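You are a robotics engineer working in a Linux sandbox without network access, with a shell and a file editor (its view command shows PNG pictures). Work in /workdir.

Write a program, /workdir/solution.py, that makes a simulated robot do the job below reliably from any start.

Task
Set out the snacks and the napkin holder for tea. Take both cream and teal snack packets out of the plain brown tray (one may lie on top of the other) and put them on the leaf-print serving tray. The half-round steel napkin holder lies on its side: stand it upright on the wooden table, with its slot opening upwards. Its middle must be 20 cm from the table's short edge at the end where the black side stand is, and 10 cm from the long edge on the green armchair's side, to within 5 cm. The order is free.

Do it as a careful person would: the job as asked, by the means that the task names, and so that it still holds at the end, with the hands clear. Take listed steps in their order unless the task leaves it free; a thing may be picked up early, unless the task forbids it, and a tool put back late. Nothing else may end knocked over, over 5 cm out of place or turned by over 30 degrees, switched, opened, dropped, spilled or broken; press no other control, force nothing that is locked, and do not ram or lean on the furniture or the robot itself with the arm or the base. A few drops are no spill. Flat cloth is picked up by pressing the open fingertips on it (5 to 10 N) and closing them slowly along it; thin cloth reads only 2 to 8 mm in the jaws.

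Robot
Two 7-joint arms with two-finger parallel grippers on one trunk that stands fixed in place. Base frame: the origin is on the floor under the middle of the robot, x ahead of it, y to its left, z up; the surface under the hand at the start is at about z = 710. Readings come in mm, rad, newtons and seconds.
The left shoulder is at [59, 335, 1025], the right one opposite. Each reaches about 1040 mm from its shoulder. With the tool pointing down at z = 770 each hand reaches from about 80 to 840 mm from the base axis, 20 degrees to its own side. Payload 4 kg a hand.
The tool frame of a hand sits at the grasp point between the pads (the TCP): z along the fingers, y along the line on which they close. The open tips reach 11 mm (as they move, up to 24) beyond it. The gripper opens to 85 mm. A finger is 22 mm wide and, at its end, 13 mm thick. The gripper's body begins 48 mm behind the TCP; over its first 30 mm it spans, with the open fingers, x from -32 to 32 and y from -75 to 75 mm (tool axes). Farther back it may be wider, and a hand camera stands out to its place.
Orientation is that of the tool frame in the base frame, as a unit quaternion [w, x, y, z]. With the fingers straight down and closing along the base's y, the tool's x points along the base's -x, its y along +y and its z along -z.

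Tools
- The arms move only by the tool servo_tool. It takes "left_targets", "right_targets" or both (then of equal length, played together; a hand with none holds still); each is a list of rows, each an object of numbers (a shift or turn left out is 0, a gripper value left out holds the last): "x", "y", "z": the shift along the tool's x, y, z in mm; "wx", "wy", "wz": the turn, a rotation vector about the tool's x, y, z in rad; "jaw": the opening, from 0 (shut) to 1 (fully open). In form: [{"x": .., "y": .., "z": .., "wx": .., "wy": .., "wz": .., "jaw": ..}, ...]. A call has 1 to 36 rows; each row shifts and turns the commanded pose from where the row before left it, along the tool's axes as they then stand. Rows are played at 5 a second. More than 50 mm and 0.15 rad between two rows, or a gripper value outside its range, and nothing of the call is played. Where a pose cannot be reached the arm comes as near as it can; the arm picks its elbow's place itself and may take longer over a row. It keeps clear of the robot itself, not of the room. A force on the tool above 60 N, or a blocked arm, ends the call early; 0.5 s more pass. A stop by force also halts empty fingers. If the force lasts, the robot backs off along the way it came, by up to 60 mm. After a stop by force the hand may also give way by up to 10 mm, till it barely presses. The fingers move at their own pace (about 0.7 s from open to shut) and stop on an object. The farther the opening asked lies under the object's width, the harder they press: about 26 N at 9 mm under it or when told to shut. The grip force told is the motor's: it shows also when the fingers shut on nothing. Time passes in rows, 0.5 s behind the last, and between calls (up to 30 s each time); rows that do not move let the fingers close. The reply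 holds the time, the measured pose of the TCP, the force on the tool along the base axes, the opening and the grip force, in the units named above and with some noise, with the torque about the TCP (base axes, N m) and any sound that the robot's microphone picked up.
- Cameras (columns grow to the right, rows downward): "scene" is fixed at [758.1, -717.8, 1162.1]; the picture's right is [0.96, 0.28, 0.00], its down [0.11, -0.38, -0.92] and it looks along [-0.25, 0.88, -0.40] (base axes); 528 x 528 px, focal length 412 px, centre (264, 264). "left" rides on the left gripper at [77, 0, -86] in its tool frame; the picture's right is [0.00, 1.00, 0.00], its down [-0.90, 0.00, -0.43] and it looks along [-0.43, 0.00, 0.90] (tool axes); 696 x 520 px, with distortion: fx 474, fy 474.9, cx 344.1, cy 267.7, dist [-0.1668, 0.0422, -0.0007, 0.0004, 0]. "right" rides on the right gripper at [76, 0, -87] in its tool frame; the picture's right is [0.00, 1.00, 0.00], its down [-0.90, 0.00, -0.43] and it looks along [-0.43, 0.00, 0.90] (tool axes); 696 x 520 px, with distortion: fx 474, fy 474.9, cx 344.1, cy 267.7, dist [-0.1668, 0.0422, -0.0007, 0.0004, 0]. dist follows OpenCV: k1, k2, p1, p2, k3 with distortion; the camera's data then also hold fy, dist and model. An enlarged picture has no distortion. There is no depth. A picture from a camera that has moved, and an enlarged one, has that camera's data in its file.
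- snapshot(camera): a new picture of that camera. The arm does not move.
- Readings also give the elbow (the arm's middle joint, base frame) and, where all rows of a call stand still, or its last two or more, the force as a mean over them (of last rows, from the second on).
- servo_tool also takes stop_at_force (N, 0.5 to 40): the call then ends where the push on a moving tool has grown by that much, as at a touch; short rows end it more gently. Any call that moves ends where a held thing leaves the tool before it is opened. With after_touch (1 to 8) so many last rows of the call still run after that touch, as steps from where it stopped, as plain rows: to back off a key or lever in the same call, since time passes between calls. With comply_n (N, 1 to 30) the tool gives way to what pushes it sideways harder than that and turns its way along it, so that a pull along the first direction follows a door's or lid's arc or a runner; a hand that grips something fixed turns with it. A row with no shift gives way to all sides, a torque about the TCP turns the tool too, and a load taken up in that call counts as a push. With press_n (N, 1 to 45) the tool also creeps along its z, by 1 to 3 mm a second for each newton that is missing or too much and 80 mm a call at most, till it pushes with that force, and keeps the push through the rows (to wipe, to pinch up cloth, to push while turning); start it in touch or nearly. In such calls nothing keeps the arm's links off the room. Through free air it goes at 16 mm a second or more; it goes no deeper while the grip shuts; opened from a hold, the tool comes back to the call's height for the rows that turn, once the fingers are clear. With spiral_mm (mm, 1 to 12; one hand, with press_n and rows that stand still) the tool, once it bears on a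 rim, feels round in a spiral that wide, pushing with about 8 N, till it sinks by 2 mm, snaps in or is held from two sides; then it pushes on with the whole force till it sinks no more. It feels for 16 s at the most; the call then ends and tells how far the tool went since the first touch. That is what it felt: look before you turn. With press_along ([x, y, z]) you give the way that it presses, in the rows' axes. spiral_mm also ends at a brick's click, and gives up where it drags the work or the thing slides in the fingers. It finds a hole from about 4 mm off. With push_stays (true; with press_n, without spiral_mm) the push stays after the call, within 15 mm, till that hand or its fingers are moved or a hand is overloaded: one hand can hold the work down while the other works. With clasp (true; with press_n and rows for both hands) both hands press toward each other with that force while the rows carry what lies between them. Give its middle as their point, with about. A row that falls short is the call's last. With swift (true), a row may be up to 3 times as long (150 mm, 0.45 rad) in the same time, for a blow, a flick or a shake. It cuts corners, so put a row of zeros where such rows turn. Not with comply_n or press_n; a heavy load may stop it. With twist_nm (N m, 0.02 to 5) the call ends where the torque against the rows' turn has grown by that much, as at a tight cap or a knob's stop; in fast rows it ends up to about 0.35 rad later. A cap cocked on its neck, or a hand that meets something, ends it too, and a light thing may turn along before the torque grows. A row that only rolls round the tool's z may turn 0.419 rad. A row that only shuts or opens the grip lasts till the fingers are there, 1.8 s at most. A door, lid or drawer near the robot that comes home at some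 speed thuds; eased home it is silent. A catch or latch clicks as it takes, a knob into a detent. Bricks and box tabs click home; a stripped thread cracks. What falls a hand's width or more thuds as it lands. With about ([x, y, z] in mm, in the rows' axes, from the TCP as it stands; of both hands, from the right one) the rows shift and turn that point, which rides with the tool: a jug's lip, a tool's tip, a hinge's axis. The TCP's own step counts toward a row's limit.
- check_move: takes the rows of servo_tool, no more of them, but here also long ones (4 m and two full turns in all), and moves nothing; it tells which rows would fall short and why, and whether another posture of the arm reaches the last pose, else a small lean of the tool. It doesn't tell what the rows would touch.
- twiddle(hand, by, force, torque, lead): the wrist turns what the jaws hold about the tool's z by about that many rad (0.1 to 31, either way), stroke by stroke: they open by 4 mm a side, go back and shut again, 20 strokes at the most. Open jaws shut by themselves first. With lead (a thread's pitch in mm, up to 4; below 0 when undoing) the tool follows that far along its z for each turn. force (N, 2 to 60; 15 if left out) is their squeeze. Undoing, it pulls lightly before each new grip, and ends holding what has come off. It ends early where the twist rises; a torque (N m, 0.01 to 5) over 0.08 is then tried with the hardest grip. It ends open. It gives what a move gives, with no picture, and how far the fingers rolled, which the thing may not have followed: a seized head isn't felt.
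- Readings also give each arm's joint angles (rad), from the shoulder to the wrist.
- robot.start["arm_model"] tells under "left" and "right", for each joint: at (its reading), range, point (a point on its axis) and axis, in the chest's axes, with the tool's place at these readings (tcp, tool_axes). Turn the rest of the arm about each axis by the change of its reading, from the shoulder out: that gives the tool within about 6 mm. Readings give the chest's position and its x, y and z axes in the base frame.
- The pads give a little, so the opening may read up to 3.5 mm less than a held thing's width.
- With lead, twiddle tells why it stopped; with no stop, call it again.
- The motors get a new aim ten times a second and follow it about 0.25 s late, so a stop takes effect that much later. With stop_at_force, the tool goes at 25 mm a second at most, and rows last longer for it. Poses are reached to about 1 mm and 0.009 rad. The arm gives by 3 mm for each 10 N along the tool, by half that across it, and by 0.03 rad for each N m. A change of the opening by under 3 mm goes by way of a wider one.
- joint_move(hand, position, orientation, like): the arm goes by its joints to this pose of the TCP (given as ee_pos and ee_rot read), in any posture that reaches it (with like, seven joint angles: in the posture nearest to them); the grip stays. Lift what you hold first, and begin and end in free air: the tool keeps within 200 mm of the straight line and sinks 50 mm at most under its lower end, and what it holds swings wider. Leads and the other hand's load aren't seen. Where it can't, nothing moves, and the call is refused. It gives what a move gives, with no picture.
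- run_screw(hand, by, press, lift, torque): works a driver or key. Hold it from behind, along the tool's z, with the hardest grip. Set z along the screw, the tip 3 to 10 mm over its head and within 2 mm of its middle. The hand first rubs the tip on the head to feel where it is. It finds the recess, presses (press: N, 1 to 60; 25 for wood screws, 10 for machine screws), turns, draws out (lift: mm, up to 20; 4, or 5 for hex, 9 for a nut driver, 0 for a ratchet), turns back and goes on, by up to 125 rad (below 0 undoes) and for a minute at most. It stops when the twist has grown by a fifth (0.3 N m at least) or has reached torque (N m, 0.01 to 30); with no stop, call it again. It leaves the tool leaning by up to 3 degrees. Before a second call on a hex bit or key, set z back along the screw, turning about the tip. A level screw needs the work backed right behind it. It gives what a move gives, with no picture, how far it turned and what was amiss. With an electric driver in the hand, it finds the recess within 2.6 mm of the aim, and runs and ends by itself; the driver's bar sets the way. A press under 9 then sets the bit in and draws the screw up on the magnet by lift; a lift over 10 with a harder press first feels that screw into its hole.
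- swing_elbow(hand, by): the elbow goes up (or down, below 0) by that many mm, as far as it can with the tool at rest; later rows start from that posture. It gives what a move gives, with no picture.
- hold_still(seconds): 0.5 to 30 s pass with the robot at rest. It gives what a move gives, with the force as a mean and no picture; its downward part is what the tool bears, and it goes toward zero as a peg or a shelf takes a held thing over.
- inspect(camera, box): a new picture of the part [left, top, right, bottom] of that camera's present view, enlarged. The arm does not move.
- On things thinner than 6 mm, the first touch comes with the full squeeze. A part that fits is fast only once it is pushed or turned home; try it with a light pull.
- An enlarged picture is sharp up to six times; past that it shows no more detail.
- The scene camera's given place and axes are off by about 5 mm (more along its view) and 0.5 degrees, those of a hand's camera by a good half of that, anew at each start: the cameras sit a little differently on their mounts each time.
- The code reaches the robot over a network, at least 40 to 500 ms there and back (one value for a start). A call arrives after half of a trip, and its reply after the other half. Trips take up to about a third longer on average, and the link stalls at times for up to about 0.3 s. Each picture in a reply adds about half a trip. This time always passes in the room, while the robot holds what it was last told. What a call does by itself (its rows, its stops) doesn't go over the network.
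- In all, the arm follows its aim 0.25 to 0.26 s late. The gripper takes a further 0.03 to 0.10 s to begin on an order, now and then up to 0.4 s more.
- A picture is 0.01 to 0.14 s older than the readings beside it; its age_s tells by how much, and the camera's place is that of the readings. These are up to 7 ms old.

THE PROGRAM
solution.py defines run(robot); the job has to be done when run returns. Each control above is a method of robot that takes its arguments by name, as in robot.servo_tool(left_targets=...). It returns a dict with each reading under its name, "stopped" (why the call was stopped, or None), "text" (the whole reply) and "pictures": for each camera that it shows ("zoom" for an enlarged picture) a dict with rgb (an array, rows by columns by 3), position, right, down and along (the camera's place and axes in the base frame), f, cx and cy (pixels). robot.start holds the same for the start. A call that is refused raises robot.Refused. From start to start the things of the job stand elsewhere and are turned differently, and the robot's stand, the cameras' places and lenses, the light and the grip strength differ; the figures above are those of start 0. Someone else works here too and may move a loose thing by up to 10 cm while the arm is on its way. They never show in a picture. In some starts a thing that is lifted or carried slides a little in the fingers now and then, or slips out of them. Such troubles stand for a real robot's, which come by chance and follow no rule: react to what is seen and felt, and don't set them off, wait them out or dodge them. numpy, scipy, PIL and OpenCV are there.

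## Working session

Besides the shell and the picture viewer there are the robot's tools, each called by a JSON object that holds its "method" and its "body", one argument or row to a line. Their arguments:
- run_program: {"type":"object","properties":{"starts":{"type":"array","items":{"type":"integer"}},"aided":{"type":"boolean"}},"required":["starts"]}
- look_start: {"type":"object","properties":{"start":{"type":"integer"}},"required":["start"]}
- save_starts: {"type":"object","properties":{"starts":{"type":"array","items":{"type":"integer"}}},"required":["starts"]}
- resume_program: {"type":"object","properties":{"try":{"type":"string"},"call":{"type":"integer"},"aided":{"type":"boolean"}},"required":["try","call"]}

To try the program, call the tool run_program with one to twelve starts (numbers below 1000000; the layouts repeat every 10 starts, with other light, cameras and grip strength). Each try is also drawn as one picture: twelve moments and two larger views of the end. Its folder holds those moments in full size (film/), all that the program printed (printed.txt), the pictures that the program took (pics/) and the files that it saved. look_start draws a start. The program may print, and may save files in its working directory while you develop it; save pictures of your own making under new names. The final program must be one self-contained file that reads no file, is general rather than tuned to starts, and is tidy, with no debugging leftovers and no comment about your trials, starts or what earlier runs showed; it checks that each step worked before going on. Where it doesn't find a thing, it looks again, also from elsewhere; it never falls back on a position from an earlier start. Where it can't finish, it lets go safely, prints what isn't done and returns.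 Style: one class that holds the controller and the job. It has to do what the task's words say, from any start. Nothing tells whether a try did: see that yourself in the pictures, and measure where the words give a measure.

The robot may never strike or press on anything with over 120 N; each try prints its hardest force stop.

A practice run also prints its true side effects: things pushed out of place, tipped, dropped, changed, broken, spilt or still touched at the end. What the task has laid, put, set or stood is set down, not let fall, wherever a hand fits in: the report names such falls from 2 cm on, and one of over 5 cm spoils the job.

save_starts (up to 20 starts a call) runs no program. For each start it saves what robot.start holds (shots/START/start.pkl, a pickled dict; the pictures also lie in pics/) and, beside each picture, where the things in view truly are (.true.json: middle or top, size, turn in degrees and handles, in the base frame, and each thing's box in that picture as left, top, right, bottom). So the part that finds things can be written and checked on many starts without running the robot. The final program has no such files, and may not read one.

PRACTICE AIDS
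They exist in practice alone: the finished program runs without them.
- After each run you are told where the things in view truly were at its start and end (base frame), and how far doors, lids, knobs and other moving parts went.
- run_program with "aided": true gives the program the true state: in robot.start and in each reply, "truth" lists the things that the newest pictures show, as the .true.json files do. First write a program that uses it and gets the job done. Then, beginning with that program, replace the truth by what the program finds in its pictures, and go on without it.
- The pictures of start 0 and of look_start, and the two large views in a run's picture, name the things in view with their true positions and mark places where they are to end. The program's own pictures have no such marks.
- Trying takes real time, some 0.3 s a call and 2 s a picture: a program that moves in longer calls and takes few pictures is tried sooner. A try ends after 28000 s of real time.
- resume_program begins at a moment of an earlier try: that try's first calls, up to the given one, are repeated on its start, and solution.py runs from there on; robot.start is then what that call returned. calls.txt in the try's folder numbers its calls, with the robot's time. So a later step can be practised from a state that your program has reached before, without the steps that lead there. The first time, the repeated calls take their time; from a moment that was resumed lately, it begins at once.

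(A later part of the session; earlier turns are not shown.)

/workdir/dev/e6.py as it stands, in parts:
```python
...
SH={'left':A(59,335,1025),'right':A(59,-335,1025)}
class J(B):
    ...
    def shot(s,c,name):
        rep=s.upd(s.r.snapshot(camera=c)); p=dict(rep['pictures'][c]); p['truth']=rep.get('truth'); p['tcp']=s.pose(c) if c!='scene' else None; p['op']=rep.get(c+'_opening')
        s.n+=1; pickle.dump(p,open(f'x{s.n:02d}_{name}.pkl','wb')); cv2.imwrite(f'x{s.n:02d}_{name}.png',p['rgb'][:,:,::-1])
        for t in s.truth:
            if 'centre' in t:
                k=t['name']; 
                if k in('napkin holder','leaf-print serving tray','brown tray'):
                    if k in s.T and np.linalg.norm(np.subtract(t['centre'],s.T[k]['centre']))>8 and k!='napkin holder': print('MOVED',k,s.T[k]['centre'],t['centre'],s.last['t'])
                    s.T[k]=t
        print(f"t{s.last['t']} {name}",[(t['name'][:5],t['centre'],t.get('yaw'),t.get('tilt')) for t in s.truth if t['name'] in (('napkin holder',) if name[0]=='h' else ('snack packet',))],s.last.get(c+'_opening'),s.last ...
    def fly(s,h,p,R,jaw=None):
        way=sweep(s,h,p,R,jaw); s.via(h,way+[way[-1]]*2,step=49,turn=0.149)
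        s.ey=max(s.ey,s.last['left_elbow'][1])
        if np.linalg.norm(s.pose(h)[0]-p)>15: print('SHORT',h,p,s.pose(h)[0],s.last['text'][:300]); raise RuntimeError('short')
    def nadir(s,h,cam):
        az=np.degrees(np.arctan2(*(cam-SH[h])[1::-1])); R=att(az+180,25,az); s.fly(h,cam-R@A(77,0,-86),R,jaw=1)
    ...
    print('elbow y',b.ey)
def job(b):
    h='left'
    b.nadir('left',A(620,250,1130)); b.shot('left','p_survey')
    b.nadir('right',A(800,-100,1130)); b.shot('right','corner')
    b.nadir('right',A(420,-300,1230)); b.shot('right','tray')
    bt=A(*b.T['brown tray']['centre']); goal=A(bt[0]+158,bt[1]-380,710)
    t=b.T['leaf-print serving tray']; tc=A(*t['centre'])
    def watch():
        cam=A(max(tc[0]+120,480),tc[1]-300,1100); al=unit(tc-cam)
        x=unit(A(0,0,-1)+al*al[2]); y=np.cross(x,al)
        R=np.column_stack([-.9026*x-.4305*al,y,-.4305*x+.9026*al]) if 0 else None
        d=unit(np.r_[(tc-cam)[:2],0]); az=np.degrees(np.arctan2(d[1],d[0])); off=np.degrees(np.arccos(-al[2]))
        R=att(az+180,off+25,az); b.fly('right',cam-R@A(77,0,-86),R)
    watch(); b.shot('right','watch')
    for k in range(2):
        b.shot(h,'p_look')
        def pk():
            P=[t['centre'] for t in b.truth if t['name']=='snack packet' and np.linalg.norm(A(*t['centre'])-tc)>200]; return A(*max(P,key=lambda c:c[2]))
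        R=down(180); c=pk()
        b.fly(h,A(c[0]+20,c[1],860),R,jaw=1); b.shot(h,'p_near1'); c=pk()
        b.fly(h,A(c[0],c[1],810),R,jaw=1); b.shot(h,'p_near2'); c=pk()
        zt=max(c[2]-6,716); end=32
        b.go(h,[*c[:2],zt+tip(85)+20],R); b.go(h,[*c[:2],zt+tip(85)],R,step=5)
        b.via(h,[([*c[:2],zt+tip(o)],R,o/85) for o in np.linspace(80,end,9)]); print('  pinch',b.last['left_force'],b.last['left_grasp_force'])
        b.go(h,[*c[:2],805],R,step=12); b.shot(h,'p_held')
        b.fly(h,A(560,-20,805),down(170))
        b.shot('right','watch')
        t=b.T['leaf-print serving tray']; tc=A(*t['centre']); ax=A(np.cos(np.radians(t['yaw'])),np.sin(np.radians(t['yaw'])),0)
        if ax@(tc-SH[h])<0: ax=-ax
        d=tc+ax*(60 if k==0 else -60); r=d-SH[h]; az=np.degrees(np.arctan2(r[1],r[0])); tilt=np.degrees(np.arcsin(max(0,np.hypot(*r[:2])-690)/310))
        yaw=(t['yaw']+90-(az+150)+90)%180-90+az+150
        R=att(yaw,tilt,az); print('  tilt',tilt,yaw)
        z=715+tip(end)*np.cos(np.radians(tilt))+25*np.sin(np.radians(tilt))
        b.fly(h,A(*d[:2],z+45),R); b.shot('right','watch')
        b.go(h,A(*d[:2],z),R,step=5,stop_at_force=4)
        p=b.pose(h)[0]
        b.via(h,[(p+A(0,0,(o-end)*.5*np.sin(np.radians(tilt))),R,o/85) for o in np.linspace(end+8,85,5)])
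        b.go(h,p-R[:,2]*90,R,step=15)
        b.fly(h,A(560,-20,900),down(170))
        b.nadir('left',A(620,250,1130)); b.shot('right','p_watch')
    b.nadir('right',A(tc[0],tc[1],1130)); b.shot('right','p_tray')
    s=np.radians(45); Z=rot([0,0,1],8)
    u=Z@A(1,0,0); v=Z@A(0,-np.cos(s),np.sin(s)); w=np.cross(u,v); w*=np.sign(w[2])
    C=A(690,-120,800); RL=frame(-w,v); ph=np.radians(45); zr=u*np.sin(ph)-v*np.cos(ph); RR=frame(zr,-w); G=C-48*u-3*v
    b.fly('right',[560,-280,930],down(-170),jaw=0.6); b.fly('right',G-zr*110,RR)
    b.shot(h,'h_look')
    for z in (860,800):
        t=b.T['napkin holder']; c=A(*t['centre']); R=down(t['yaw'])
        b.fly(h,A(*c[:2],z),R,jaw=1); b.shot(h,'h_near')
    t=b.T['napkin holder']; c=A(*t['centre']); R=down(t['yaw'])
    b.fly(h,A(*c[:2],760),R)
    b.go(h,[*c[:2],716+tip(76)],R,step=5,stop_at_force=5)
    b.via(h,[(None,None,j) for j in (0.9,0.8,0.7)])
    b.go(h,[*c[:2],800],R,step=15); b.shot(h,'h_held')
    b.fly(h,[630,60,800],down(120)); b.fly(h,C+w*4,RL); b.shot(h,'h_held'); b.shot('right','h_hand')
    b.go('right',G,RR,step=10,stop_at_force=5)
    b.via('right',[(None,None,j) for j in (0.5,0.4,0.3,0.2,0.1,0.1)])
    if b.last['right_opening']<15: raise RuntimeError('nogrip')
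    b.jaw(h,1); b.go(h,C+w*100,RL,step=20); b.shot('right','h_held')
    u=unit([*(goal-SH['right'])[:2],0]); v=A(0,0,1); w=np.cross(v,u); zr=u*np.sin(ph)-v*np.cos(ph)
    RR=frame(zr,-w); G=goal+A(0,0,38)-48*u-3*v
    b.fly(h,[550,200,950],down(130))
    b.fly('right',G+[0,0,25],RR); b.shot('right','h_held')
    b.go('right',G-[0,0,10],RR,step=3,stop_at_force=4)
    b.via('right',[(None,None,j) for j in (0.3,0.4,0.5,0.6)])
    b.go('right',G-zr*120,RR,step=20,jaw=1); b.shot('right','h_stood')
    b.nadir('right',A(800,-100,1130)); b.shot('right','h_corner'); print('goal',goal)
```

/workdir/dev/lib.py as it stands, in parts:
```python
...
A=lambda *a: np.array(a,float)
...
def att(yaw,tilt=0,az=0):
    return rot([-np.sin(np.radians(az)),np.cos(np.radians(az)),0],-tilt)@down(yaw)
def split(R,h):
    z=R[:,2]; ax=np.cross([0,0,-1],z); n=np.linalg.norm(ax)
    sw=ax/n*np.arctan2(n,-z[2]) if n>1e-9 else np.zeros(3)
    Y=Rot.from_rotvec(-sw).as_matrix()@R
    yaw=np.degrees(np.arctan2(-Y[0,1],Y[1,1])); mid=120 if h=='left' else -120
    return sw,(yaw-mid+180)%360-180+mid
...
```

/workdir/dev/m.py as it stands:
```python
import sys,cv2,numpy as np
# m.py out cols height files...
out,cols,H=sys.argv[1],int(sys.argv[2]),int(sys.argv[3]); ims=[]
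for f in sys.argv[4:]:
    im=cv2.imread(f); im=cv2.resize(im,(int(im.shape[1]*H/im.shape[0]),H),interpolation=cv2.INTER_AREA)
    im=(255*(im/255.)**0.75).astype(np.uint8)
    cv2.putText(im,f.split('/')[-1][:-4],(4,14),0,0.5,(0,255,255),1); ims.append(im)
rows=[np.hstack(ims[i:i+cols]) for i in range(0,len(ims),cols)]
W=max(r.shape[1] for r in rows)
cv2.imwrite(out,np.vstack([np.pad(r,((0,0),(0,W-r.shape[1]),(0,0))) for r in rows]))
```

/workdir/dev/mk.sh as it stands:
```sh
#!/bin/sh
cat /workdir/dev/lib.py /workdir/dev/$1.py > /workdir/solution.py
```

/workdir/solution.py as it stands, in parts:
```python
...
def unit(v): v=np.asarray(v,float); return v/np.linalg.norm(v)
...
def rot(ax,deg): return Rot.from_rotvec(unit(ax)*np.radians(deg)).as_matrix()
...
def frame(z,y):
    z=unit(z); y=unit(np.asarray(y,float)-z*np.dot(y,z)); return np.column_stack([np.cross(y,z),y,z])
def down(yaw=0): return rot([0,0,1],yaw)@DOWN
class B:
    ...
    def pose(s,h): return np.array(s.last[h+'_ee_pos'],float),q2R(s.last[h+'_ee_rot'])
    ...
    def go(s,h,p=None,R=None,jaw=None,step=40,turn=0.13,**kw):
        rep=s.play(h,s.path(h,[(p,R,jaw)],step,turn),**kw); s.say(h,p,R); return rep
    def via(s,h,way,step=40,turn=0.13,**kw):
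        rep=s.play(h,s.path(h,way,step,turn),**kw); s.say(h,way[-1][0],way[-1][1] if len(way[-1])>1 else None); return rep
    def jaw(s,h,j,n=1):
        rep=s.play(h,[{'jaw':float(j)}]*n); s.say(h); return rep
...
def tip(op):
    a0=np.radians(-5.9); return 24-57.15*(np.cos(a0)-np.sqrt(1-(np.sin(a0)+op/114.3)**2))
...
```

{"method": "run_program", "body": {
  "starts": [5,3],
  "aided": true
}}

```text
start 5: the program ran to its end; ended at 25 s after 11 calls; force stops 0; side effects: none; picture: runs/007_start5/film.png
truly, at the start (base frame, mm): snack packet middle [611.0, 178.0, 742.0], turned 89.0 degrees; serving tray top [315.0, -451.0, 713.0], turned -90.0 degrees; snack packet middle [611.0, 177.0, 723.0], turned 90.0 degrees; napkin holder middle [571.0, 304.0, 725.0], turned 39.0 degrees; brown tray middle [672.0, 231.0, 731.0], turned -90.0 degrees; tea cup middle [726.0, 233.0, 743.0], turned 10.0 degrees; tea cup middle [774.0, 205.0, 743.0], turned 80.0 degrees; tea cup middle [770.0, 278.0, 743.0], turned -92.0 degrees; tea cup middle [815.0, 251.0, 743.0], turned 87.0 degrees; leaf-print serving tray middle [315.0, -451.0, 718.0], turned -90.0 degrees; placemat middle [658.0, -525.0, 710.0]
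truly, at the end (base frame, mm): snack packet middle [611.0, 178.0, 742.0], turned 89.0 degrees; serving tray top [315.0, -451.0, 713.0], turned -90.0 degrees; snack packet middle [611.0, 177.0, 723.0], turned 90.0 degrees; napkin holder middle [571.0, 304.0, 725.0], turned 39.0 degrees; brown tray middle [672.0, 231.0, 731.0], turned -90.0 degrees; tea cup middle [726.0, 233.0, 743.0], turned 10.0 degrees; tea cup middle [770.0, 278.0, 743.0], turned -92.0 degrees; tea cup middle [774.0, 205.0, 743.0], turned 80.0 degrees; tea cup middle [815.0, 251.0, 743.0], turned 87.0 degrees; leaf-print serving tray middle [315.0, -451.0, 718.0], turned -90.0 degrees; placemat middle [658.0, -525.0, 710.0]
t6.0 p_survey [('snack', [611.0, 178.0, 742.0], 89.0, 0), ('snack', [611.0, 177.0, 723.0], 90.0, 0)] 85.2 0.1
t12.4 corner [('snack', [611.0, 178.0, 742.0], 89.0, 0), ('snack', [611.0, 177.0, 723.0], 90.0, 0)] 85.1 0.1
t16.4 tray [('snack', [611.0, 178.0, 742.0], 89.0, 0), ('snack', [611.0, 177.0, 723.0], 90.0, 0)] 85.1 0.0
SHORT right [ 456.5 -708.2  995.4] [ 433.  -575.  1038.5] t: 21.2
left_ee_pos: [586.6, 254.8, 1020.5]
left_ee_rot: [0.016, 0.974, -0.074, 0.215]
left_force: [0.3, -0.4, -0.3]
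left_moment: [0.03, 0.03, 0.01]
left_opening: 85.2
left_grasp_force: 0.0
left_joint angles: [0.115, 0.278, -0.028, 1.714, 0.007, 0.716, 0.009]
left_elbow: [173.1, 322.0, 1431.0]
right
FAIL short
t21.2 p_fail [('snack', [611.0, 178.0, 742.0], 89.0, 0), ('snack', [611.0, 177.0, 723.0], 90.0, 0)] None None
t21.2 h_fail [('napki', [571.0, 304.0, 725.0], 39.0, 90)] 85.2 0.0
t21.2 h_fail [('napki', [571.0, 304.0, 725.0], 39.0, 90)] 85.1 0.1
elbow y 322.0

start 3: the program ran to its end; ended at 24 s after 11 calls; force stops 0; side effects: none; picture: runs/007_start3/film.png
truly, at the start (base frame, mm): snack packet middle [661.0, 178.0, 742.0], turned 89.0 degrees; serving tray top [544.0, -134.0, 713.0], turned -177.0 degrees; snack packet middle [661.0, 177.0, 723.0], turned 90.0 degrees; napkin holder middle [621.0, 304.0, 725.0], turned 39.0 degrees; leaf-print serving tray middle [544.0, -134.0, 718.0], turned -177.0 degrees; brown tray middle [722.0, 230.0, 731.0], turned -90.0 degrees; tea cup middle [776.0, 232.0, 743.0], turned 10.0 degrees; tea cup middle [824.0, 205.0, 743.0], turned 80.0 degrees; tea cup middle [820.0, 277.0, 743.0], turned -92.0 degrees; tea cup middle [866.0, 251.0, 743.0], turned 87.0 degrees
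truly, at the end (base frame, mm): snack packet middle [661.0, 178.0, 742.0], turned 89.0 degrees; serving tray top [544.0, -134.0, 713.0], turned -177.0 degrees; snack packet middle [661.0, 177.0, 723.0], turned 90.0 degrees; napkin holder middle [621.0, 304.0, 725.0], turned 39.0 degrees; brown tray middle [722.0, 230.0, 731.0], turned -90.0 degrees; tea cup middle [776.0, 232.0, 743.0], turned 10.0 degrees; placemat middle [707.0, -525.0, 710.0]; tea cup middle [820.0, 277.0, 743.0], turned -92.0 degrees; tea cup middle [824.0, 205.0, 743.0], turned 80.0 degrees; leaf-print serving tray middle [544.0, -134.0, 718.0], turned -177.0 degrees; tea cup middle [866.0, 251.0, 743.0], turned 87.0 degrees
t6.0 p_survey [('snack', [661.0, 178.0, 742.0], 89.0, 0), ('snack', [661.0, 177.0, 723.0], 90.0, 0)] 85.2 0.0
t12.2 corner [('snack', [661.0, 178.0, 742.0], 89.0, 0), ('snack', [661.0, 177.0, 723.0], 90.0, 0)] 85.3 0.0
t16.0 tray [('snack', [661.0, 178.0, 742.0], 89.0, 0), ('snack', [661.0, 177.0, 723.0], 90.0, 0)] 85.3 0.1
SHORT right [ 647.  -391.5  994. ] [ 610.6 -380.8 1009.7] t: 20.9
left_ee_pos: [586.4, 255.0, 1018.6]
left_ee_rot: [0.014, 0.974, -0.073, 0.216]
left_force: [0.6, -0.1, 0.4]
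left_moment: [0.01, 0.01, 0.01]
left_opening: 85.2
left_grasp_force: 0.0
left_joint angles: [-0.084, 0.293, -0.29, 1.714, 0.152, 0.714, -0.119]
left_elbow: [179.3, 345.7, 1426.2]
right
FAIL short
t20.9 p_fail [('snack', [661.0, 178.0, 742.0], 89.0, 0), ('snack', [661.0, 177.0, 723.0], 90.0, 0)] None None
t20.9 h_fail [('napki', [621.0, 304.0, 725.0], 39.0, 90)] 85.2 0.0
t20.9 h_fail [('napki', [621.0, 304.0, 725.0], 39.0, 90)] 85.3 0.1
elbow y 345.7
```

```bash
cd /workdir; ls runs
```

```text
002_start0
003_start0
004_start0
005_start0
006_start0
007_start3
007_start5
```

```bash
cd /workdir; python3 - <<'E'
s=open('dev/e6.py').read()
a=s.index('    def watch():'); b=s.index("    watch(); b.shot")
s=s[:a]+'''    def watch():
        p=A(520,-580,1030); d=tc-p; az=np.degrees(np.arctan2(d[1],d[0])); off=np.degrees(np.arctan2(np.hypot(*d[:2])+60,-d[2]+100))
        b.fly('right',p,att(az,off-22,az))
'''+s[b:]
open('dev/e6.py','w').write(s)
s=open('dev/lib.py').read()
s=s.replace("mid=120 if h=='left' else -120","mid=120 if h=='left' else -150")
open('dev/lib.py','w').write(s)
E
dev/mk.sh e6
```

```text
(no output)
```

{"method": "run_program", "body": {
  "starts": [5,3],
  "aided": true
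}}

```text
start 5: the program ran to its end; ended at 164 s after 80 calls; force stops 0; side effects: none; picture: runs/008_start5/film.png
truly, at the start (base frame, mm): snack packet middle [611.0, 178.0, 742.0], turned 89.0 degrees; serving tray top [315.0, -451.0, 713.0], turned -90.0 degrees; snack packet middle [611.0, 177.0, 723.0], turned 90.0 degrees; napkin holder middle [571.0, 304.0, 725.0], turned 39.0 degrees; brown tray middle [672.0, 231.0, 731.0], turned -90.0 degrees; tea cup middle [726.0, 233.0, 743.0], turned 10.0 degrees; tea cup middle [774.0, 205.0, 743.0], turned 80.0 degrees; tea cup middle [770.0, 278.0, 743.0], turned -92.0 degrees; tea cup middle [815.0, 251.0, 743.0], turned 87.0 degrees; leaf-print serving tray middle [315.0, -451.0, 718.0], turned -90.0 degrees; placemat middle [658.0, -525.0, 710.0]
truly, at the end (base frame, mm): snack packet middle [322.0, -512.0, 725.0]; serving tray top [315.0, -450.0, 713.0], turned -90.0 degrees; snack packet middle [317.0, -403.0, 723.0]; napkin holder middle [828.0, -149.0, 748.0], turned -166.0 degrees; table top [701.0, -720.0, 710.0], turned -90.0 degrees; brown tray middle [672.0, 231.0, 731.0], turned -90.0 degrees; tea cup middle [726.0, 233.0, 743.0], turned 10.0 degrees; tea cup middle [774.0, 205.0, 743.0], turned 80.0 degrees; tea cup middle [770.0, 278.0, 743.0], turned -92.0 degrees; tea cup middle [815.0, 251.0, 743.0], turned 87.0 degrees
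0.1
t25.5 p_near2 [('snack', [611.0, 178.0, 742.0], 89.0, 0), ('snack', [611.0, 177.0, 723.0], 90.0, 0)] 85.2 0.1
  pinch [0.4, -0.5, 1.6] 2.4
t34.3 p_held [('snack', [610.0, 176.0, 786.0], None, None), ('snack', [609.0, 181.0, 721.0], None, None)] 30.6 1.2
t37.3 watch [('snack', [559.0, -20.0, 787.0], None, None), ('snack', [609.0, 181.0, 721.0], None, None)] 85.1 0.0
  tilt 38.714065065629114 0.0
t44.0 watch [('snack', [319.0, -520.0, 778.0], None, None), ('snack', [609.0, 181.0, 721.0], None, None)] 85.1 0.0
t60.4 p_watch [('snack', [322.0, -512.0, 725.0], None, None), ('snack', [609.0, 181.0, 721.0], None, None)] 85.1 0.1
t60.4 p_look [('snack', [322.0, -512.0, 725.0], None, None), ('snack', [609.0, 181.0, 721.0], None, None)] 85.3 0.1
t63.8 p_near1 [('snack', [322.0, -512.0, 725.0], None, None), ('snack', [609.0, 181.0, 721.0], None, None)] 85.3 0.0
t66.0 p_near2 [('snack', [322.0, -512.0, 725.0], None, None), ('snack', [609.0, 181.0, 721.0], None, None)] 85.3 0.0
  pinch [-0.6, -1.5, 3.6] 1.5
t74.8 p_held [('snack', [322.0, -512.0, 725.0], None, None), ('snack', [608.0, 184.0, 790.0], None, None)] 30.8 1.6
t77.8 watch [('snack', [322.0, -512.0, 725.0], None, None), ('snack', [559.0, -18.0, 791.0], None, None)] 85.1 0.0
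  tilt 14.739172374068726 0.0
t84.2 watch [('snack', [322.0, -512.0, 725.0], None, None), ('snack', [315.0, -395.0, 772.0], None, None)] 85.1 0.1
t100.1 p_watch [('snack', [322.0, -512.0, 725.0], None, None), ('snack', [317.0, -403.0, 723.0], None, None)] 85.1 0.0
t103.6 p_tray [('snack', [322.0, -512.0, 725.0], None, None), ('snack', [317.0, -403.0, 723.0], None, None)] 85.1 0.0
t110.3 h_look [('napki', [571.0, 304.0, 725.0], 39.0, 90)] 85.0 0.1
t115.9 h_near [('napki', [571.0, 304.0, 725.0], 39.0, 90)] 85.0 0.1
t118.1 h_near [('napki', [571.0, 304.0, 725.0], 39.0, 90)] 85.0 0.0
t126.5 h_held [('napki', [571.0, 305.0, 793.0], 39.0, 90)] 75.9 34.8
t134.0 h_held [('napki', [688.0, -121.0, 801.0], -172.0, 45)] 75.9 34.0
t134.0 h_hand [('napki', [688.0, -121.0, 801.0], -172.0, 45)] 51.1 0.0
t146.0 h_held [('napki', [688.0, -120.0, 801.0], -172.0, 45)] 22.7 34.0
t152.3 h_held [('napki', [831.0, -149.0, 768.0], -167.0, 5)] 22.7 33.8
t156.2 STOP stopped in row 12 (right hand): the force on the tool changed by as much as was asked; the [ 783.  -159.8  745.7] 22.7
t160.1 h_stood [('napki', [828.0, -149.0, 748.0], -166.0, 0)] 85.3 0.1
t163.5 h_corner [('napki', [828.0, -149.0, 748.0], -166.0, 0)] 85.3 0.0
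goal [ 830. -149.  710.]
elbow y 403.4

start 3: the program ran to its end; ended at 37 s after 21 calls; force stops 0; side effects: none; picture: runs/008_start3/film.png
truly, at the start (base frame, mm): snack packet middle [661.0, 178.0, 742.0], turned 89.0 degrees; serving tray top [544.0, -134.0, 713.0], turned -177.0 degrees; snack packet middle [661.0, 177.0, 723.0], turned 90.0 degrees; napkin holder middle [621.0, 304.0, 725.0], turned 39.0 degrees; leaf-print serving tray middle [544.0, -134.0, 718.0], turned -177.0 degrees; brown tray middle [722.0, 230.0, 731.0], turned -90.0 degrees; tea cup middle [776.0, 232.0, 743.0], turned 10.0 degrees; tea cup middle [824.0, 205.0, 743.0], turned 80.0 degrees; tea cup middle [820.0, 277.0, 743.0], turned -92.0 degrees; tea cup middle [866.0, 251.0, 743.0], turned 87.0 degrees
truly, at the end (base frame, mm): snack packet middle [661.0, 182.0, 740.0]; serving tray top [544.0, -134.0, 713.0], turned -177.0 degrees; snack packet middle [663.0, 176.0, 722.0]; napkin holder middle [621.0, 304.0, 725.0], turned 39.0 degrees; brown tray middle [722.0, 230.0, 731.0], turned -90.0 degrees; tea cup middle [776.0, 232.0, 743.0], turned 10.0 degrees; tea cup middle [824.0, 205.0, 743.0], turned 80.0 degrees; tea cup middle [820.0, 277.0, 743.0], turned -92.0 degrees; tea cup middle [866.0, 251.0, 743.0], turned 87.0 degrees; leaf-print serving tray middle [544.0, -134.0, 718.0], turned -177.0 degrees; placemat middle [707.0, -525.0, 710.0]
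t6.0 p_survey [('snack', [661.0, 178.0, 742.0], 89.0, 0), ('snack', [661.0, 177.0, 723.0], 90.0, 0)] 85.2 0.0
t12.2 corner [('snack', [661.0, 178.0, 742.0], 89.0, 0), ('snack', [661.0, 177.0, 723.0], 90.0, 0)] 85.3 0.0
t16.1 tray [('snack', [661.0, 178.0, 742.0], 89.0, 0), ('snack', [661.0, 177.0, 723.0], 90.0, 0)] 85.3 0.1
t20.7 watch [('snack', [661.0, 178.0, 742.0], 89.0, 0), ('snack', [661.0, 177.0, 723.0], 90.0, 0)] 85.3 0.1
t20.7 p_look [('snack', [661.0, 178.0, 742.0], 89.0, 0), ('snack', [661.0, 177.0, 723.0], 90.0, 0)] 85.2 0.0
t24.0 p_near1 [('snack', [661.0, 178.0, 742.0], 89.0, 0), ('snack', [661.0, 177.0, 723.0], 90.0, 0)] 85.2 0.1
t26.0 p_near2 [('snack', [661.0, 178.0, 742.0], 89.0, 0), ('snack', [661.0, 177.0, 723.0], 90.0, 0)] 85.2 0.1
  pinch [-0.3, 0.7, 2.0] 3.0
t34.2 STOP stopped in row 4 (left hand): the held thing left the tool; the commanded pose is now the  [660.4 178.7 805.1] 32.7
FAIL slip
t34.2 p_fail [('snack', [661.0, 182.0, 740.0], None, None), ('snack', [663.0, 176.0, 722.0], None, None)] None None
t34.2 h_fail [('napki', [621.0, 304.0, 725.0], 39.0, 90)] 32.7 0.2
t34.2 h_fail [('napki', [621.0, 304.0, 725.0], 39.0, 90)] 85.3 0.1
elbow y 345.7
```

```bash
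cd /workdir; ls runs
```

```text
002_start0
003_start0
004_start0
005_start0
006_start0
007_start3
007_start5
008_start3
008_start5
```

```bash
cd /workdir; python3 dev/m.py dev/v.png 5 280 runs/008_start5/x{01,02,03,04,06,07,08,10,14,15,18,19,22,24,27,28}_*.png runs/008_start3/x{08,09}*.png
```

```text
(no output)
```

View /workdir/dev/v.png

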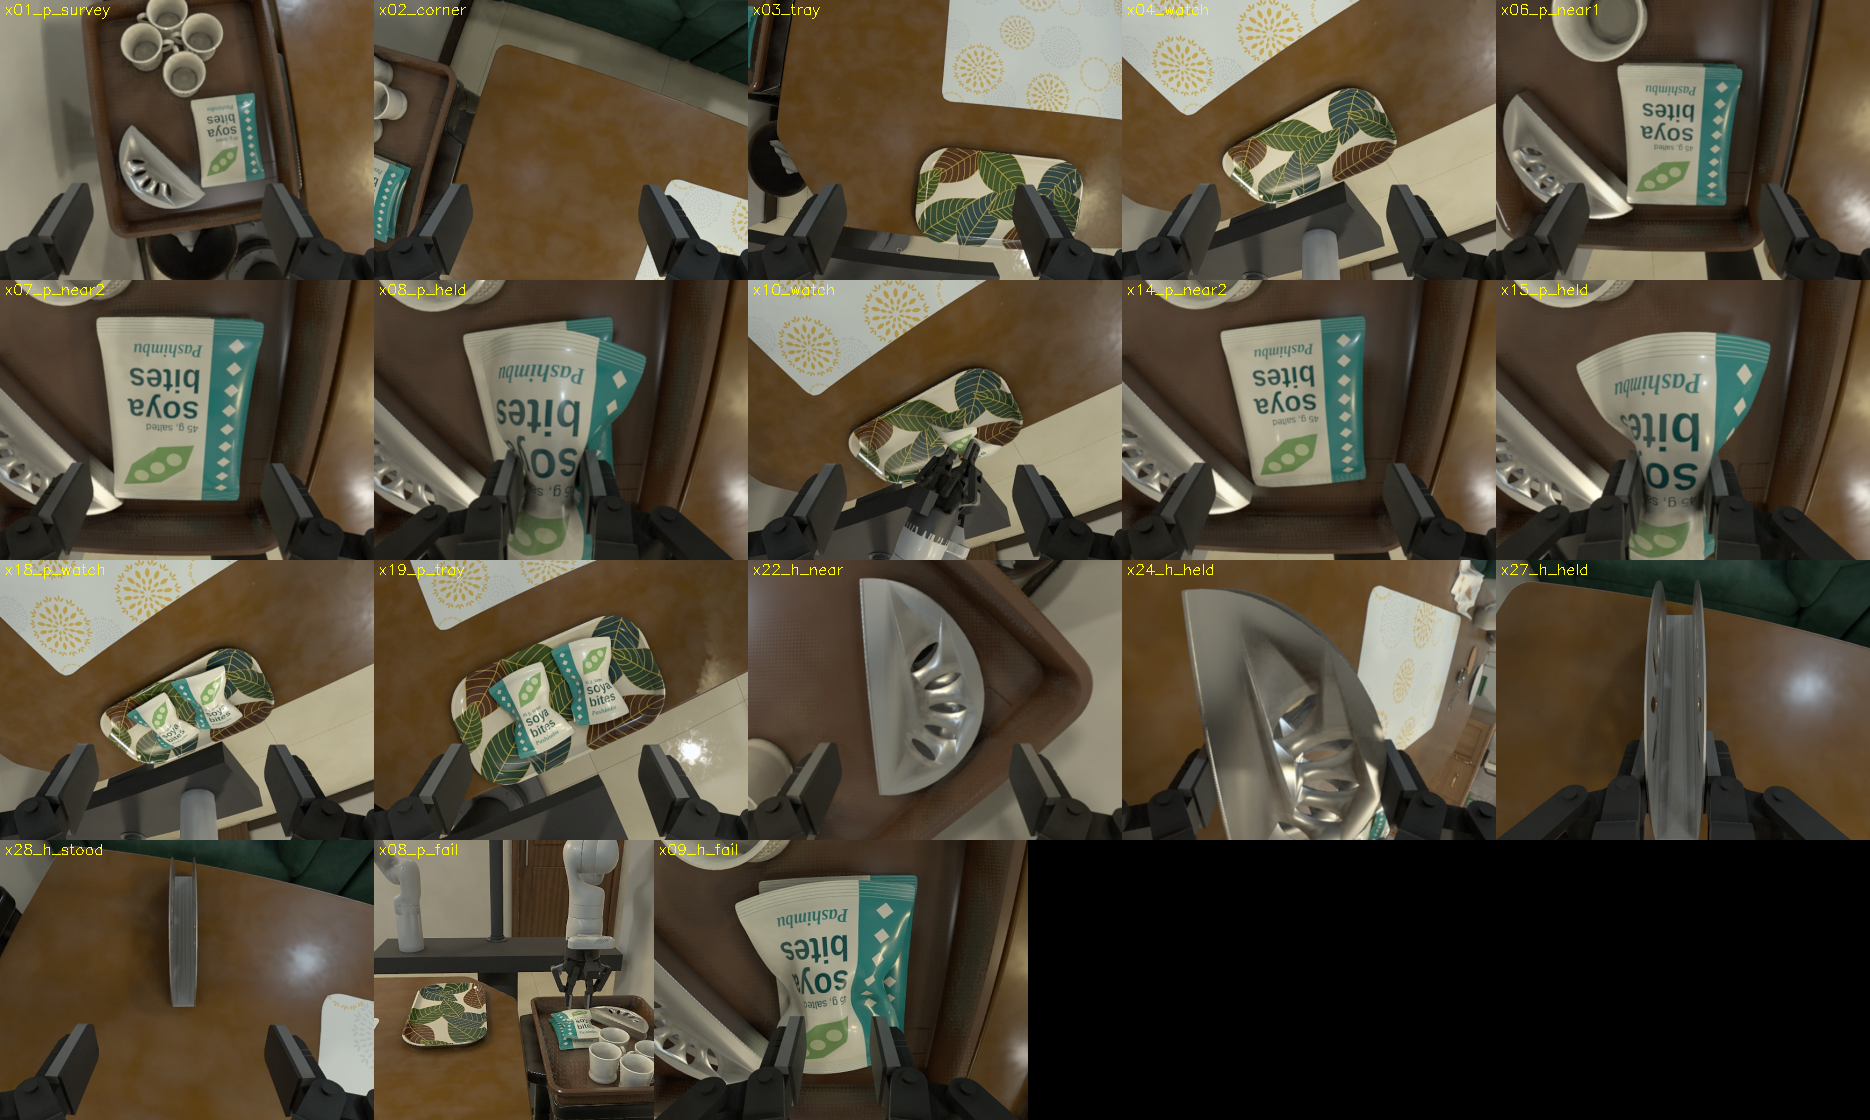

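```bash
cd /workdir; python3 - <<'E'
s=open('dev/e6.py').read()
s=s[:s.index('def job(b):')]+'''
def job(b):
    h='left'
    b.nadir('left',A(620,250,1130)); b.shot('left','p_survey')
    b.nadir('right',A(800,-100,1130)); b.shot('right','corner')
    b.nadir('right',A(420,-300,1230)); b.shot('right','tray')
    bt=A(*b.T['brown tray']['centre']); goal=A(bt[0]+158,bt[1]-380,710)
    for k in range(3):
        try: holder(b,goal); break
        except RuntimeError as e:
            if str(e)!='slip': raise
            for hh in ('right','left'):
                p,R=b.pose(hh); b.go(hh,p-R[:,2]*70,R,jaw=1); b.shot(hh,'h_slip')
            b.shot('scene','h_slip')
            t=b.T['napkin holder']
            if abs(t['tilt']-90)>8 or np.linalg.norm((A(*t['centre'])-SH['left'])[:2])>725: break
    tc=A(*b.T['leaf-print serving tray']['centre'])
    p=A(520,-580,1030); d=tc-p; az=np.degrees(np.arctan2(d[1],d[0])); off=np.degrees(np.arctan2(np.hypot(*d[:2])+60,-d[2]+100))
    b.fly('right',p,att(az,off-22,az)); b.shot('right','watch')
    k=0
    for tries in range(4):
        try: packet(b,k); k+=1
        except RuntimeError as e:
            if str(e)!='slip': raise
            p,R=b.pose(h); b.go(h,p+A(0,0,60),R,jaw=1); b.shot(h,'p_slip')
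        if k==2: break
    b.fly(h,A(500,100,950),down(170))
    tc=A(*b.T['leaf-print serving tray']['centre']); b.nadir('right',A(tc[0],tc[1],1130)); b.shot('right','p_tray')
def packet(b,k):
        h='left'; tc=A(*b.T['leaf-print serving tray']['centre'])
        def pk():
            P=[t['centre'] for t in b.truth if t['name']=='snack packet' and np.linalg.norm(A(*t['centre'])-tc)>150]; return A(*max(P,key=lambda c:c[2]))
        R=down(180); c=pk()
        b.fly(h,A(c[0]+20,c[1],880),R,jaw=1); b.shot(h,'p_near1'); c=pk()
        b.fly(h,A(c[0],c[1],815),R,jaw=1); b.shot(h,'p_near2'); c=pk()
        zt=max(c[2]-7,716); end=24
        b.via(h,[([*c[:2],zt+tip(85)+d],R) for d in (40,25,15,8,3,0)])
        b.via(h,[([*c[:2],zt+tip(o)],R,o/85) for o in np.linspace(78,end,8)]); print('  pinch',b.last['left_force'],b.last['left_grasp_force'])
        b.go(h,[*c[:2],805],R,step=12); b.shot(h,'p_held')
        b.fly(h,A(560,-20,805),down(170))
        b.shot('right','watch')
        t=b.T['leaf-print serving tray']; tc=A(*t['centre']); ax=A(np.cos(np.radians(t['yaw'])),np.sin(np.radians(t['yaw'])),0)
        if ax@(tc-SH[h])<0: ax=-ax
        d=tc+ax*(60 if k==0 else -60); r=d-SH[h]; az=np.degrees(np.arctan2(r[1],r[0])); tilt=np.degrees(np.arcsin(max(0,np.hypot(*r[:2])-690)/310))
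        yaw=(t['yaw']+90-(az+150)+90)%180-90+az+150
        R=att(yaw,tilt,az); print('  tilt',tilt,yaw)
        z=717+tip(end)*np.cos(np.radians(tilt))+25*np.sin(np.radians(tilt))
        b.fly(h,A(*d[:2],z+35),R); b.shot('right','watch')
        b.go(h,A(*d[:2],z),R,step=5,stop_at_force=4)
        p=b.pose(h)[0]
        b.via(h,[(p+A(0,0,(o-end)*.5*np.sin(np.radians(tilt))),R,o/85) for o in np.linspace(end+8,85,5)])
        b.go(h,p-R[:,2]*90,R,step=20)
        b.fly(h,A(560,100,900),down(170)); b.shot('right','p_watch'); b.shot(h,'p_look')
def holder(b,goal):
    h='left'
    s=np.radians(45); Z=rot([0,0,1],8)
    u=Z@A(1,0,0); v=Z@A(0,-np.cos(s),np.sin(s)); w=np.cross(u,v); w*=np.sign(w[2])
    C=A(690,-120,800); RL=frame(-w,v); ph=np.radians(45); zr=u*np.sin(ph)-v*np.cos(ph); RR=frame(zr,-w); G=C-48*u-3*v
    b.fly('right',G-zr*110,RR,jaw=0.6)
    for z in (860,800):
        t=b.T['napkin holder']; c=A(*t['centre']); R=down(t['yaw'])
        b.fly(h,A(*c[:2],z),R,jaw=1); b.shot(h,'h_near')
    t=b.T['napkin holder']; c=A(*t['centre']); R=down(t['yaw'])
    b.fly(h,A(*c[:2],760),R)
    b.go(h,[*c[:2],c[2]-9+tip(76)],R,step=5,stop_at_force=5)
    b.via(h,[(None,None,j) for j in (0.9,0.8,0.7)])
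    b.go(h,[*c[:2],800],R,step=15); b.shot(h,'h_held')
    b.fly(h,[630,60,800],down(120)); b.fly(h,C+w*4,RL); b.shot(h,'h_held'); b.shot('right','h_hand')
    b.go('right',G+-zr*45,RR,step=20); b.go('right',G,RR,step=10,stop_at_force=5)
    b.via('right',[(None,None,j) for j in (0.4,0.25,0.1)])
    if b.last['right_opening']<15: raise RuntimeError('nogrip')
    b.jaw(h,1); b.go(h,C+w*100,RL,step=20); b.shot('right','h_held')
    u=unit([*(goal-SH['right'])[:2],0]); v=A(0,0,1); w=np.cross(v,u); zr=u*np.sin(ph)-v*np.cos(ph)
    RR=frame(zr,-w); G=goal+A(0,0,38)-48*u-3*v
    b.fly('right',G+[0,0,25],RR); b.shot('right','h_held')
    b.go('right',G-[0,0,10],RR,step=3,stop_at_force=4)
    b.via('right',[(None,None,j) for j in (0.3,0.4,0.5,0.6)])
    b.go('right',G-zr*120,RR,step=20,jaw=1); b.shot('right','h_stood')
    b.fly(h,[550,150,950],down(170))
    b.nadir('right',A(800,-100,1130)); b.shot('right','h_corner'); print('goal',goal)
'''
s=s.replace('''print(f"t{s.last['t']} {name}",[''','''open('log.txt','a').write(' '.join(map(str,(f"t{s.last['t']} {name}",[''').replace("s.last.get(c+'_grasp_force'))\n","s.last.get(c+'_grasp_force'))))+'\\n')\n")
open('dev/e7.py','w').write(s)
E
dev/mk.sh e7; python3 -m py_compile solution.py
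```

```text
(no output)
```

{"method": "run_program", "body": {
  "starts": [3,10,11,12,14,16],
  "aided": true
}}

```text
start 3: the program ran to its end; ended at 30 s after 14 calls; force stops 0; side effects: none; picture: runs/009_start3/film.png
truly, at the start (base frame, mm): snack packet middle [661.0, 178.0, 742.0], turned 89.0 degrees; serving tray top [544.0, -134.0, 713.0], turned -177.0 degrees; snack packet middle [661.0, 177.0, 723.0], turned 90.0 degrees; napkin holder middle [621.0, 304.0, 725.0], turned 39.0 degrees; leaf-print serving tray middle [544.0, -134.0, 718.0], turned -177.0 degrees; brown tray middle [722.0, 230.0, 731.0], turned -90.0 degrees; tea cup middle [776.0, 232.0, 743.0], turned 10.0 degrees; tea cup middle [824.0, 205.0, 743.0], turned 80.0 degrees; tea cup middle [820.0, 277.0, 743.0], turned -92.0 degrees; tea cup middle [866.0, 251.0, 743.0], turned 87.0 degrees
truly, at the end (base frame, mm): snack packet middle [661.0, 178.0, 742.0], turned 89.0 degrees; serving tray top [544.0, -134.0, 713.0], turned -177.0 degrees; snack packet middle [661.0, 177.0, 723.0], turned 90.0 degrees; napkin holder middle [621.0, 304.0, 725.0], turned 39.0 degrees; leaf-print serving tray middle [544.0, -134.0, 718.0], turned -177.0 degrees; brown tray middle [722.0, 230.0, 731.0], turned -90.0 degrees; tea cup middle [776.0, 232.0, 743.0], turned 10.0 degrees; tea cup middle [820.0, 277.0, 743.0], turned -92.0 degrees; tea cup middle [824.0, 205.0, 743.0], turned 80.0 degrees; tea cup middle [866.0, 251.0, 743.0], turned 87.0 degrees; placemat middle [707.0, -525.0, 710.0]
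t27.0 STOP stopped in row 3 (left hand): the arm was blocked; the commanded pose is now the measured  [624.1 299.6 845.9] 85.2
SHORT left [621. 304. 800.] [624.1 299.6 845.9] t: 27.0
left_ee_pos: [624.1, 299.6, 845.9]
left_ee_rot: [0.009, -0.329, 0.944, 0.0]
left_force: [0.5, 0.1, 0.1]
left_moment: [-0.05, -0.01, -0.03]
left_opening: 85.2
left_grasp_force: 0.2
left_joint angles: [-0.316, 0.909, -0.74, 1.344, 0.646, 1.115, 1.965]
left_elbow: [372.4, 441.7, 1288.4]
right_e
FAIL short
elbow y 441.7

start 10: the program ran to its end; ended at 35 s after 16 calls; force stops 0; side effects: none; picture: runs/009_start10/film.png
truly, at the start (base frame, mm): snack packet middle [661.0, 178.0, 742.0], turned 89.0 degrees; serving tray top [436.0, -147.0, 713.0], turned -179.0 degrees; snack packet middle [661.0, 177.0, 723.0], turned 90.0 degrees; napkin holder middle [621.0, 304.0, 725.0], turned 39.0 degrees; leaf-print serving tray middle [436.0, -147.0, 718.0], turned -179.0 degrees; brown tray middle [722.0, 230.0, 731.0], turned -90.0 degrees; tea cup middle [776.0, 232.0, 743.0], turned 10.0 degrees; tea cup middle [824.0, 205.0, 743.0], turned 80.0 degrees; tea cup middle [820.0, 277.0, 743.0], turned -92.0 degrees
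truly, at the end (base frame, mm): snack packet middle [661.0, 178.0, 742.0], turned 89.0 degrees; serving tray top [436.0, -147.0, 713.0], turned -179.0 degrees; snack packet middle [661.0, 177.0, 723.0], turned 90.0 degrees; napkin holder middle [621.0, 304.0, 725.0], turned 39.0 degrees; brown tray middle [722.0, 230.0, 731.0], turned -90.0 degrees; tea cup middle [776.0, 232.0, 743.0], turned 10.0 degrees; leaf-print serving tray middle [436.0, -147.0, 718.0], turned -179.0 degrees; tea cup middle [820.0, 277.0, 743.0], turned -92.0 degrees; tea cup middle [824.0, 205.0, 743.0], turned 80.0 degrees; tea cup middle [866.0, 251.0, 743.0], turned 87.0 degrees; placemat middle [707.0, -525.0, 710.0]
t31.2 STOP stopped in row 3 (left hand): the arm was blocked (upper arm on something outside); the co [624.3 300.5 786.6] 85.3
SHORT left [621. 304. 760.] [624.3 300.5 786.6] t: 31.2
left_ee_pos: [624.3, 300.5, 786.6]
left_ee_rot: [0.005, -0.33, 0.944, 0.001]
left_force: [0.0, -0.3, -0.2]
left_moment: [0.02, -0.01, 0.02]
left_opening: 85.3
left_grasp_force: 0.1
left_joint angles: [-0.271, 0.97, -0.627, 1.381, 0.628, 0.983, 1.97]
left_elbow: [391.3, 430.3, 1265.0]
right_e
FAIL short
elbow y 440.7

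start 11: the program ran to its end; ended at 99 s after 55 calls; force stops 0; side effects: snack packet tipped; snack packet is still touched; picture: runs/009_start11/film.png
truly, at the start (base frame, mm): snack packet middle [611.0, 178.0, 742.0], turned 89.0 degrees; serving tray top [326.0, -312.0, 713.0], turned -80.0 degrees; snack packet middle [611.0, 177.0, 723.0], turned 90.0 degrees; napkin holder middle [571.0, 304.0, 725.0], turned 39.0 degrees; brown tray middle [672.0, 230.0, 731.0], turned -90.0 degrees; tea cup middle [726.0, 232.0, 743.0], turned 10.0 degrees; tea cup middle [774.0, 205.0, 743.0], turned 80.0 degrees; tea cup middle [770.0, 277.0, 743.0], turned -92.0 degrees; tea cup middle [816.0, 251.0, 743.0], turned 87.0 degrees; leaf-print serving tray middle [326.0, -312.0, 718.0], turned -80.0 degrees
truly, at the end (base frame, mm): snack packet middle [400.0, -413.0, 835.0]; serving tray top [326.0, -312.0, 713.0], turned -80.0 degrees; snack packet middle [607.0, 193.0, 721.0]; napkin holder middle [841.0, -145.0, 748.0], turned -167.0 degrees; leaf-print serving tray middle [326.0, -312.0, 718.0], turned -80.0 degrees; placemat middle [657.0, -525.0, 710.0]
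t52.9 STOP stopped in row 13 (right hand): the force on the tool changed by as much as was asked; the [ 780.7 -159.   741.2] 23.0
goal [ 830. -150.  710.]
  pinch [0.0, -0.7, -0.5] 6.3
  tilt 12.790852278876574 10.0
t93.1 STOP stopped in row 24 (left hand): the held thing left the tool; the commanded pose is now the [ 340.6 -372.3  782.1] 24.1
SHORT left [ 378. -426.  880.] [ 350.8 -386.9  852.5] t: 96.9
left_ee_pos: [350.8, -386.9, 852.5]
left_ee_rot: [-0.011, -0.485, 0.87, -0.082]
left_force: [0.9, 0.4, 0.1]
left_moment: [-0.17, -0.03, 0.09]
left_opening: 85.0
left_grasp_force: 0.0
left_joint angles: [1.176, 1.381, -0.48, 0.042, 0.476, 1.559, 0.929]
left_elbow: [224.9, -50.7, 1108.0]
left 
FAIL short
elbow y 414.2

start 12: the program ran to its end; ended at 7 s after 5 calls; force stops 0; side effects: none; picture: runs/009_start12/film.png
truly, at the start (base frame, mm): snack packet middle [611.0, 228.0, 742.0], turned 89.0 degrees; serving tray top [380.0, -209.0, 713.0], turned 82.0 degrees; snack packet middle [611.0, 227.0, 723.0], turned 90.0 degrees; napkin holder middle [571.0, 354.0, 725.0], turned 39.0 degrees; brown tray middle [672.0, 280.0, 731.0], turned -90.0 degrees; tea cup middle [726.0, 282.0, 743.0], turned 10.0 degrees; tea cup middle [770.0, 327.0, 743.0], turned -92.0 degrees; tea cup middle [774.0, 255.0, 743.0], turned 80.0 degrees; leaf-print serving tray middle [380.0, -209.0, 718.0], turned 82.0 degrees; tea cup middle [816.0, 301.0, 743.0], turned 87.0 degrees
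truly, at the end (base frame, mm): snack packet middle [611.0, 228.0, 742.0], turned 89.0 degrees; serving tray top [380.0, -209.0, 713.0], turned 82.0 degrees; snack packet middle [611.0, 227.0, 723.0], turned 90.0 degrees; napkin holder middle [571.0, 354.0, 725.0], turned 39.0 degrees; brown tray middle [672.0, 280.0, 731.0], turned -90.0 degrees; tea cup middle [726.0, 282.0, 743.0], turned 10.0 degrees; tea cup middle [770.0, 327.0, 743.0], turned -92.0 degrees; tea cup middle [774.0, 255.0, 743.0], turned 80.0 degrees; leaf-print serving tray middle [380.0, -209.0, 718.0], turned 82.0 degrees; tea cup middle [816.0, 301.0, 743.0], turned 87.0 degrees
SHORT left [ 586.9  255.  1019.5] [549.8 307.2 972.3] t: 2.8
left_ee_pos: [549.8, 307.2, 972.3]
left_ee_rot: [0.058, -0.448, 0.891, -0.04]
left_force: [-0.4, -1.0, -0.4]
left_moment: [-0.04, 0.01, 0.02]
left_opening: 85.2
left_grasp_force: 0.0
left_joint angles: [0.724, 1.316, 2.14, 1.642, -1.381, 2.044, -3.058]
left_elbow: [376.0, 71.5, 1128.1]
left h
FAIL short
elbow y 71.5

start 14: the program ran to its end; ended at 130 s after 76 calls; force stops 0; side effects: snack packet is still touched; picture: runs/009_start14/film.png
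truly, at the start (base frame, mm): snack packet middle [661.0, 178.0, 742.0], turned 89.0 degrees; serving tray top [399.0, -288.0, 713.0], turned -75.0 degrees; snack packet middle [661.0, 177.0, 723.0], turned 90.0 degrees; napkin holder middle [621.0, 304.0, 725.0], turned 39.0 degrees; leaf-print serving tray middle [399.0, -288.0, 718.0], turned -75.0 degrees; brown tray middle [722.0, 230.0, 731.0], turned -90.0 degrees; tea cup middle [776.0, 232.0, 743.0], turned 10.0 degrees; tea cup middle [824.0, 205.0, 743.0], turned 80.0 degrees
truly, at the end (base frame, mm): snack packet middle [489.0, 75.0, 940.0]; serving tray top [399.0, -288.0, 713.0], turned -75.0 degrees; snack packet middle [662.0, 176.0, 722.0]; napkin holder middle [882.0, -150.0, 748.0], turned -167.0 degrees; leaf-print serving tray middle [399.0, -288.0, 718.0], turned -75.0 degrees; brown tray middle [722.0, 230.0, 731.0], turned -90.0 degrees; tea cup middle [776.0, 232.0, 743.0], turned 10.0 degrees; tea cup middle [824.0, 205.0, 743.0], turned 80.0 degrees; tea cup middle [820.0, 277.0, 743.0], turned -92.0 degrees
t53.2 STOP stopped in row 11 (right hand): the force on the tool changed by as much as was asked; the [ 836.1 -160.5  747.3] 22.6
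goal [ 880. -150.  710.]
  pinch [-0.6, 0.1, 2.7] 3.9
  tilt 14.607467429273505 15.0
  pinch [-0.7, -0.2, -0.7] 3.9
  tilt 0.0 15.0
t115.1 STOP stopped in row 8 (left hand): the force on the tool changed by as much as was asked; the c [ 384.4 -231.2  745.6] 23.5
elbow y 422.4

start 16: the program ran to its end; ended at 132 s after 76 calls; force stops 0; side effects: none; picture: runs/009_start16/film.png
truly, at the start (base frame, mm): snack packet middle [661.0, 228.0, 742.0], turned 89.0 degrees; serving tray top [366.0, -337.0, 713.0], turned -96.0 degrees; snack packet middle [661.0, 227.0, 723.0], turned 90.0 degrees; napkin holder middle [621.0, 354.0, 725.0], turned 39.0 degrees; leaf-print serving tray middle [366.0, -337.0, 718.0], turned -96.0 degrees; brown tray middle [722.0, 280.0, 731.0], turned -90.0 degrees; tea cup middle [776.0, 282.0, 743.0], turned 10.0 degrees; tea cup middle [824.0, 255.0, 743.0], turned 80.0 degrees; tea cup middle [820.0, 327.0, 743.0], turned -92.0 degrees
truly, at the end (base frame, mm): snack packet middle [357.0, -415.0, 726.0]; serving tray top [366.0, -337.0, 713.0], turned -96.0 degrees; snack packet middle [370.0, -277.0, 724.0]; napkin holder middle [883.0, -99.0, 748.0], turned -164.0 degrees; leaf-print serving tray middle [366.0, -337.0, 718.0], turned -96.0 degrees; brown tray middle [722.0, 280.0, 731.0], turned -90.0 degrees; tea cup middle [776.0, 282.0, 743.0], turned 10.0 degrees; tea cup middle [824.0, 255.0, 743.0], turned 80.0 degrees; tea cup middle [820.0, 327.0, 743.0], turned -92.0 degrees
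t54.8 STOP stopped in row 12 (right hand): the force on the tool changed by as much as was asked; the [ 834.  -112.6  745. ] 23.1
goal [ 880. -100.  710.]
  pinch [0.0, -0.7, 1.1] 1.1
  tilt 19.02672595514323 -6.0
  pinch [-0.2, 0.1, 2.5] 2.1
  tilt 0.0 174.0
elbow y 487.3
```

```bash
cd /workdir; ls runs
```

```text
002_start0
003_start0
004_start0
005_start0
006_start0
007_start3
007_start5
008_start3
008_start5
009_start10
009_start11
009_start12
009_start14
009_start16
009_start3
```

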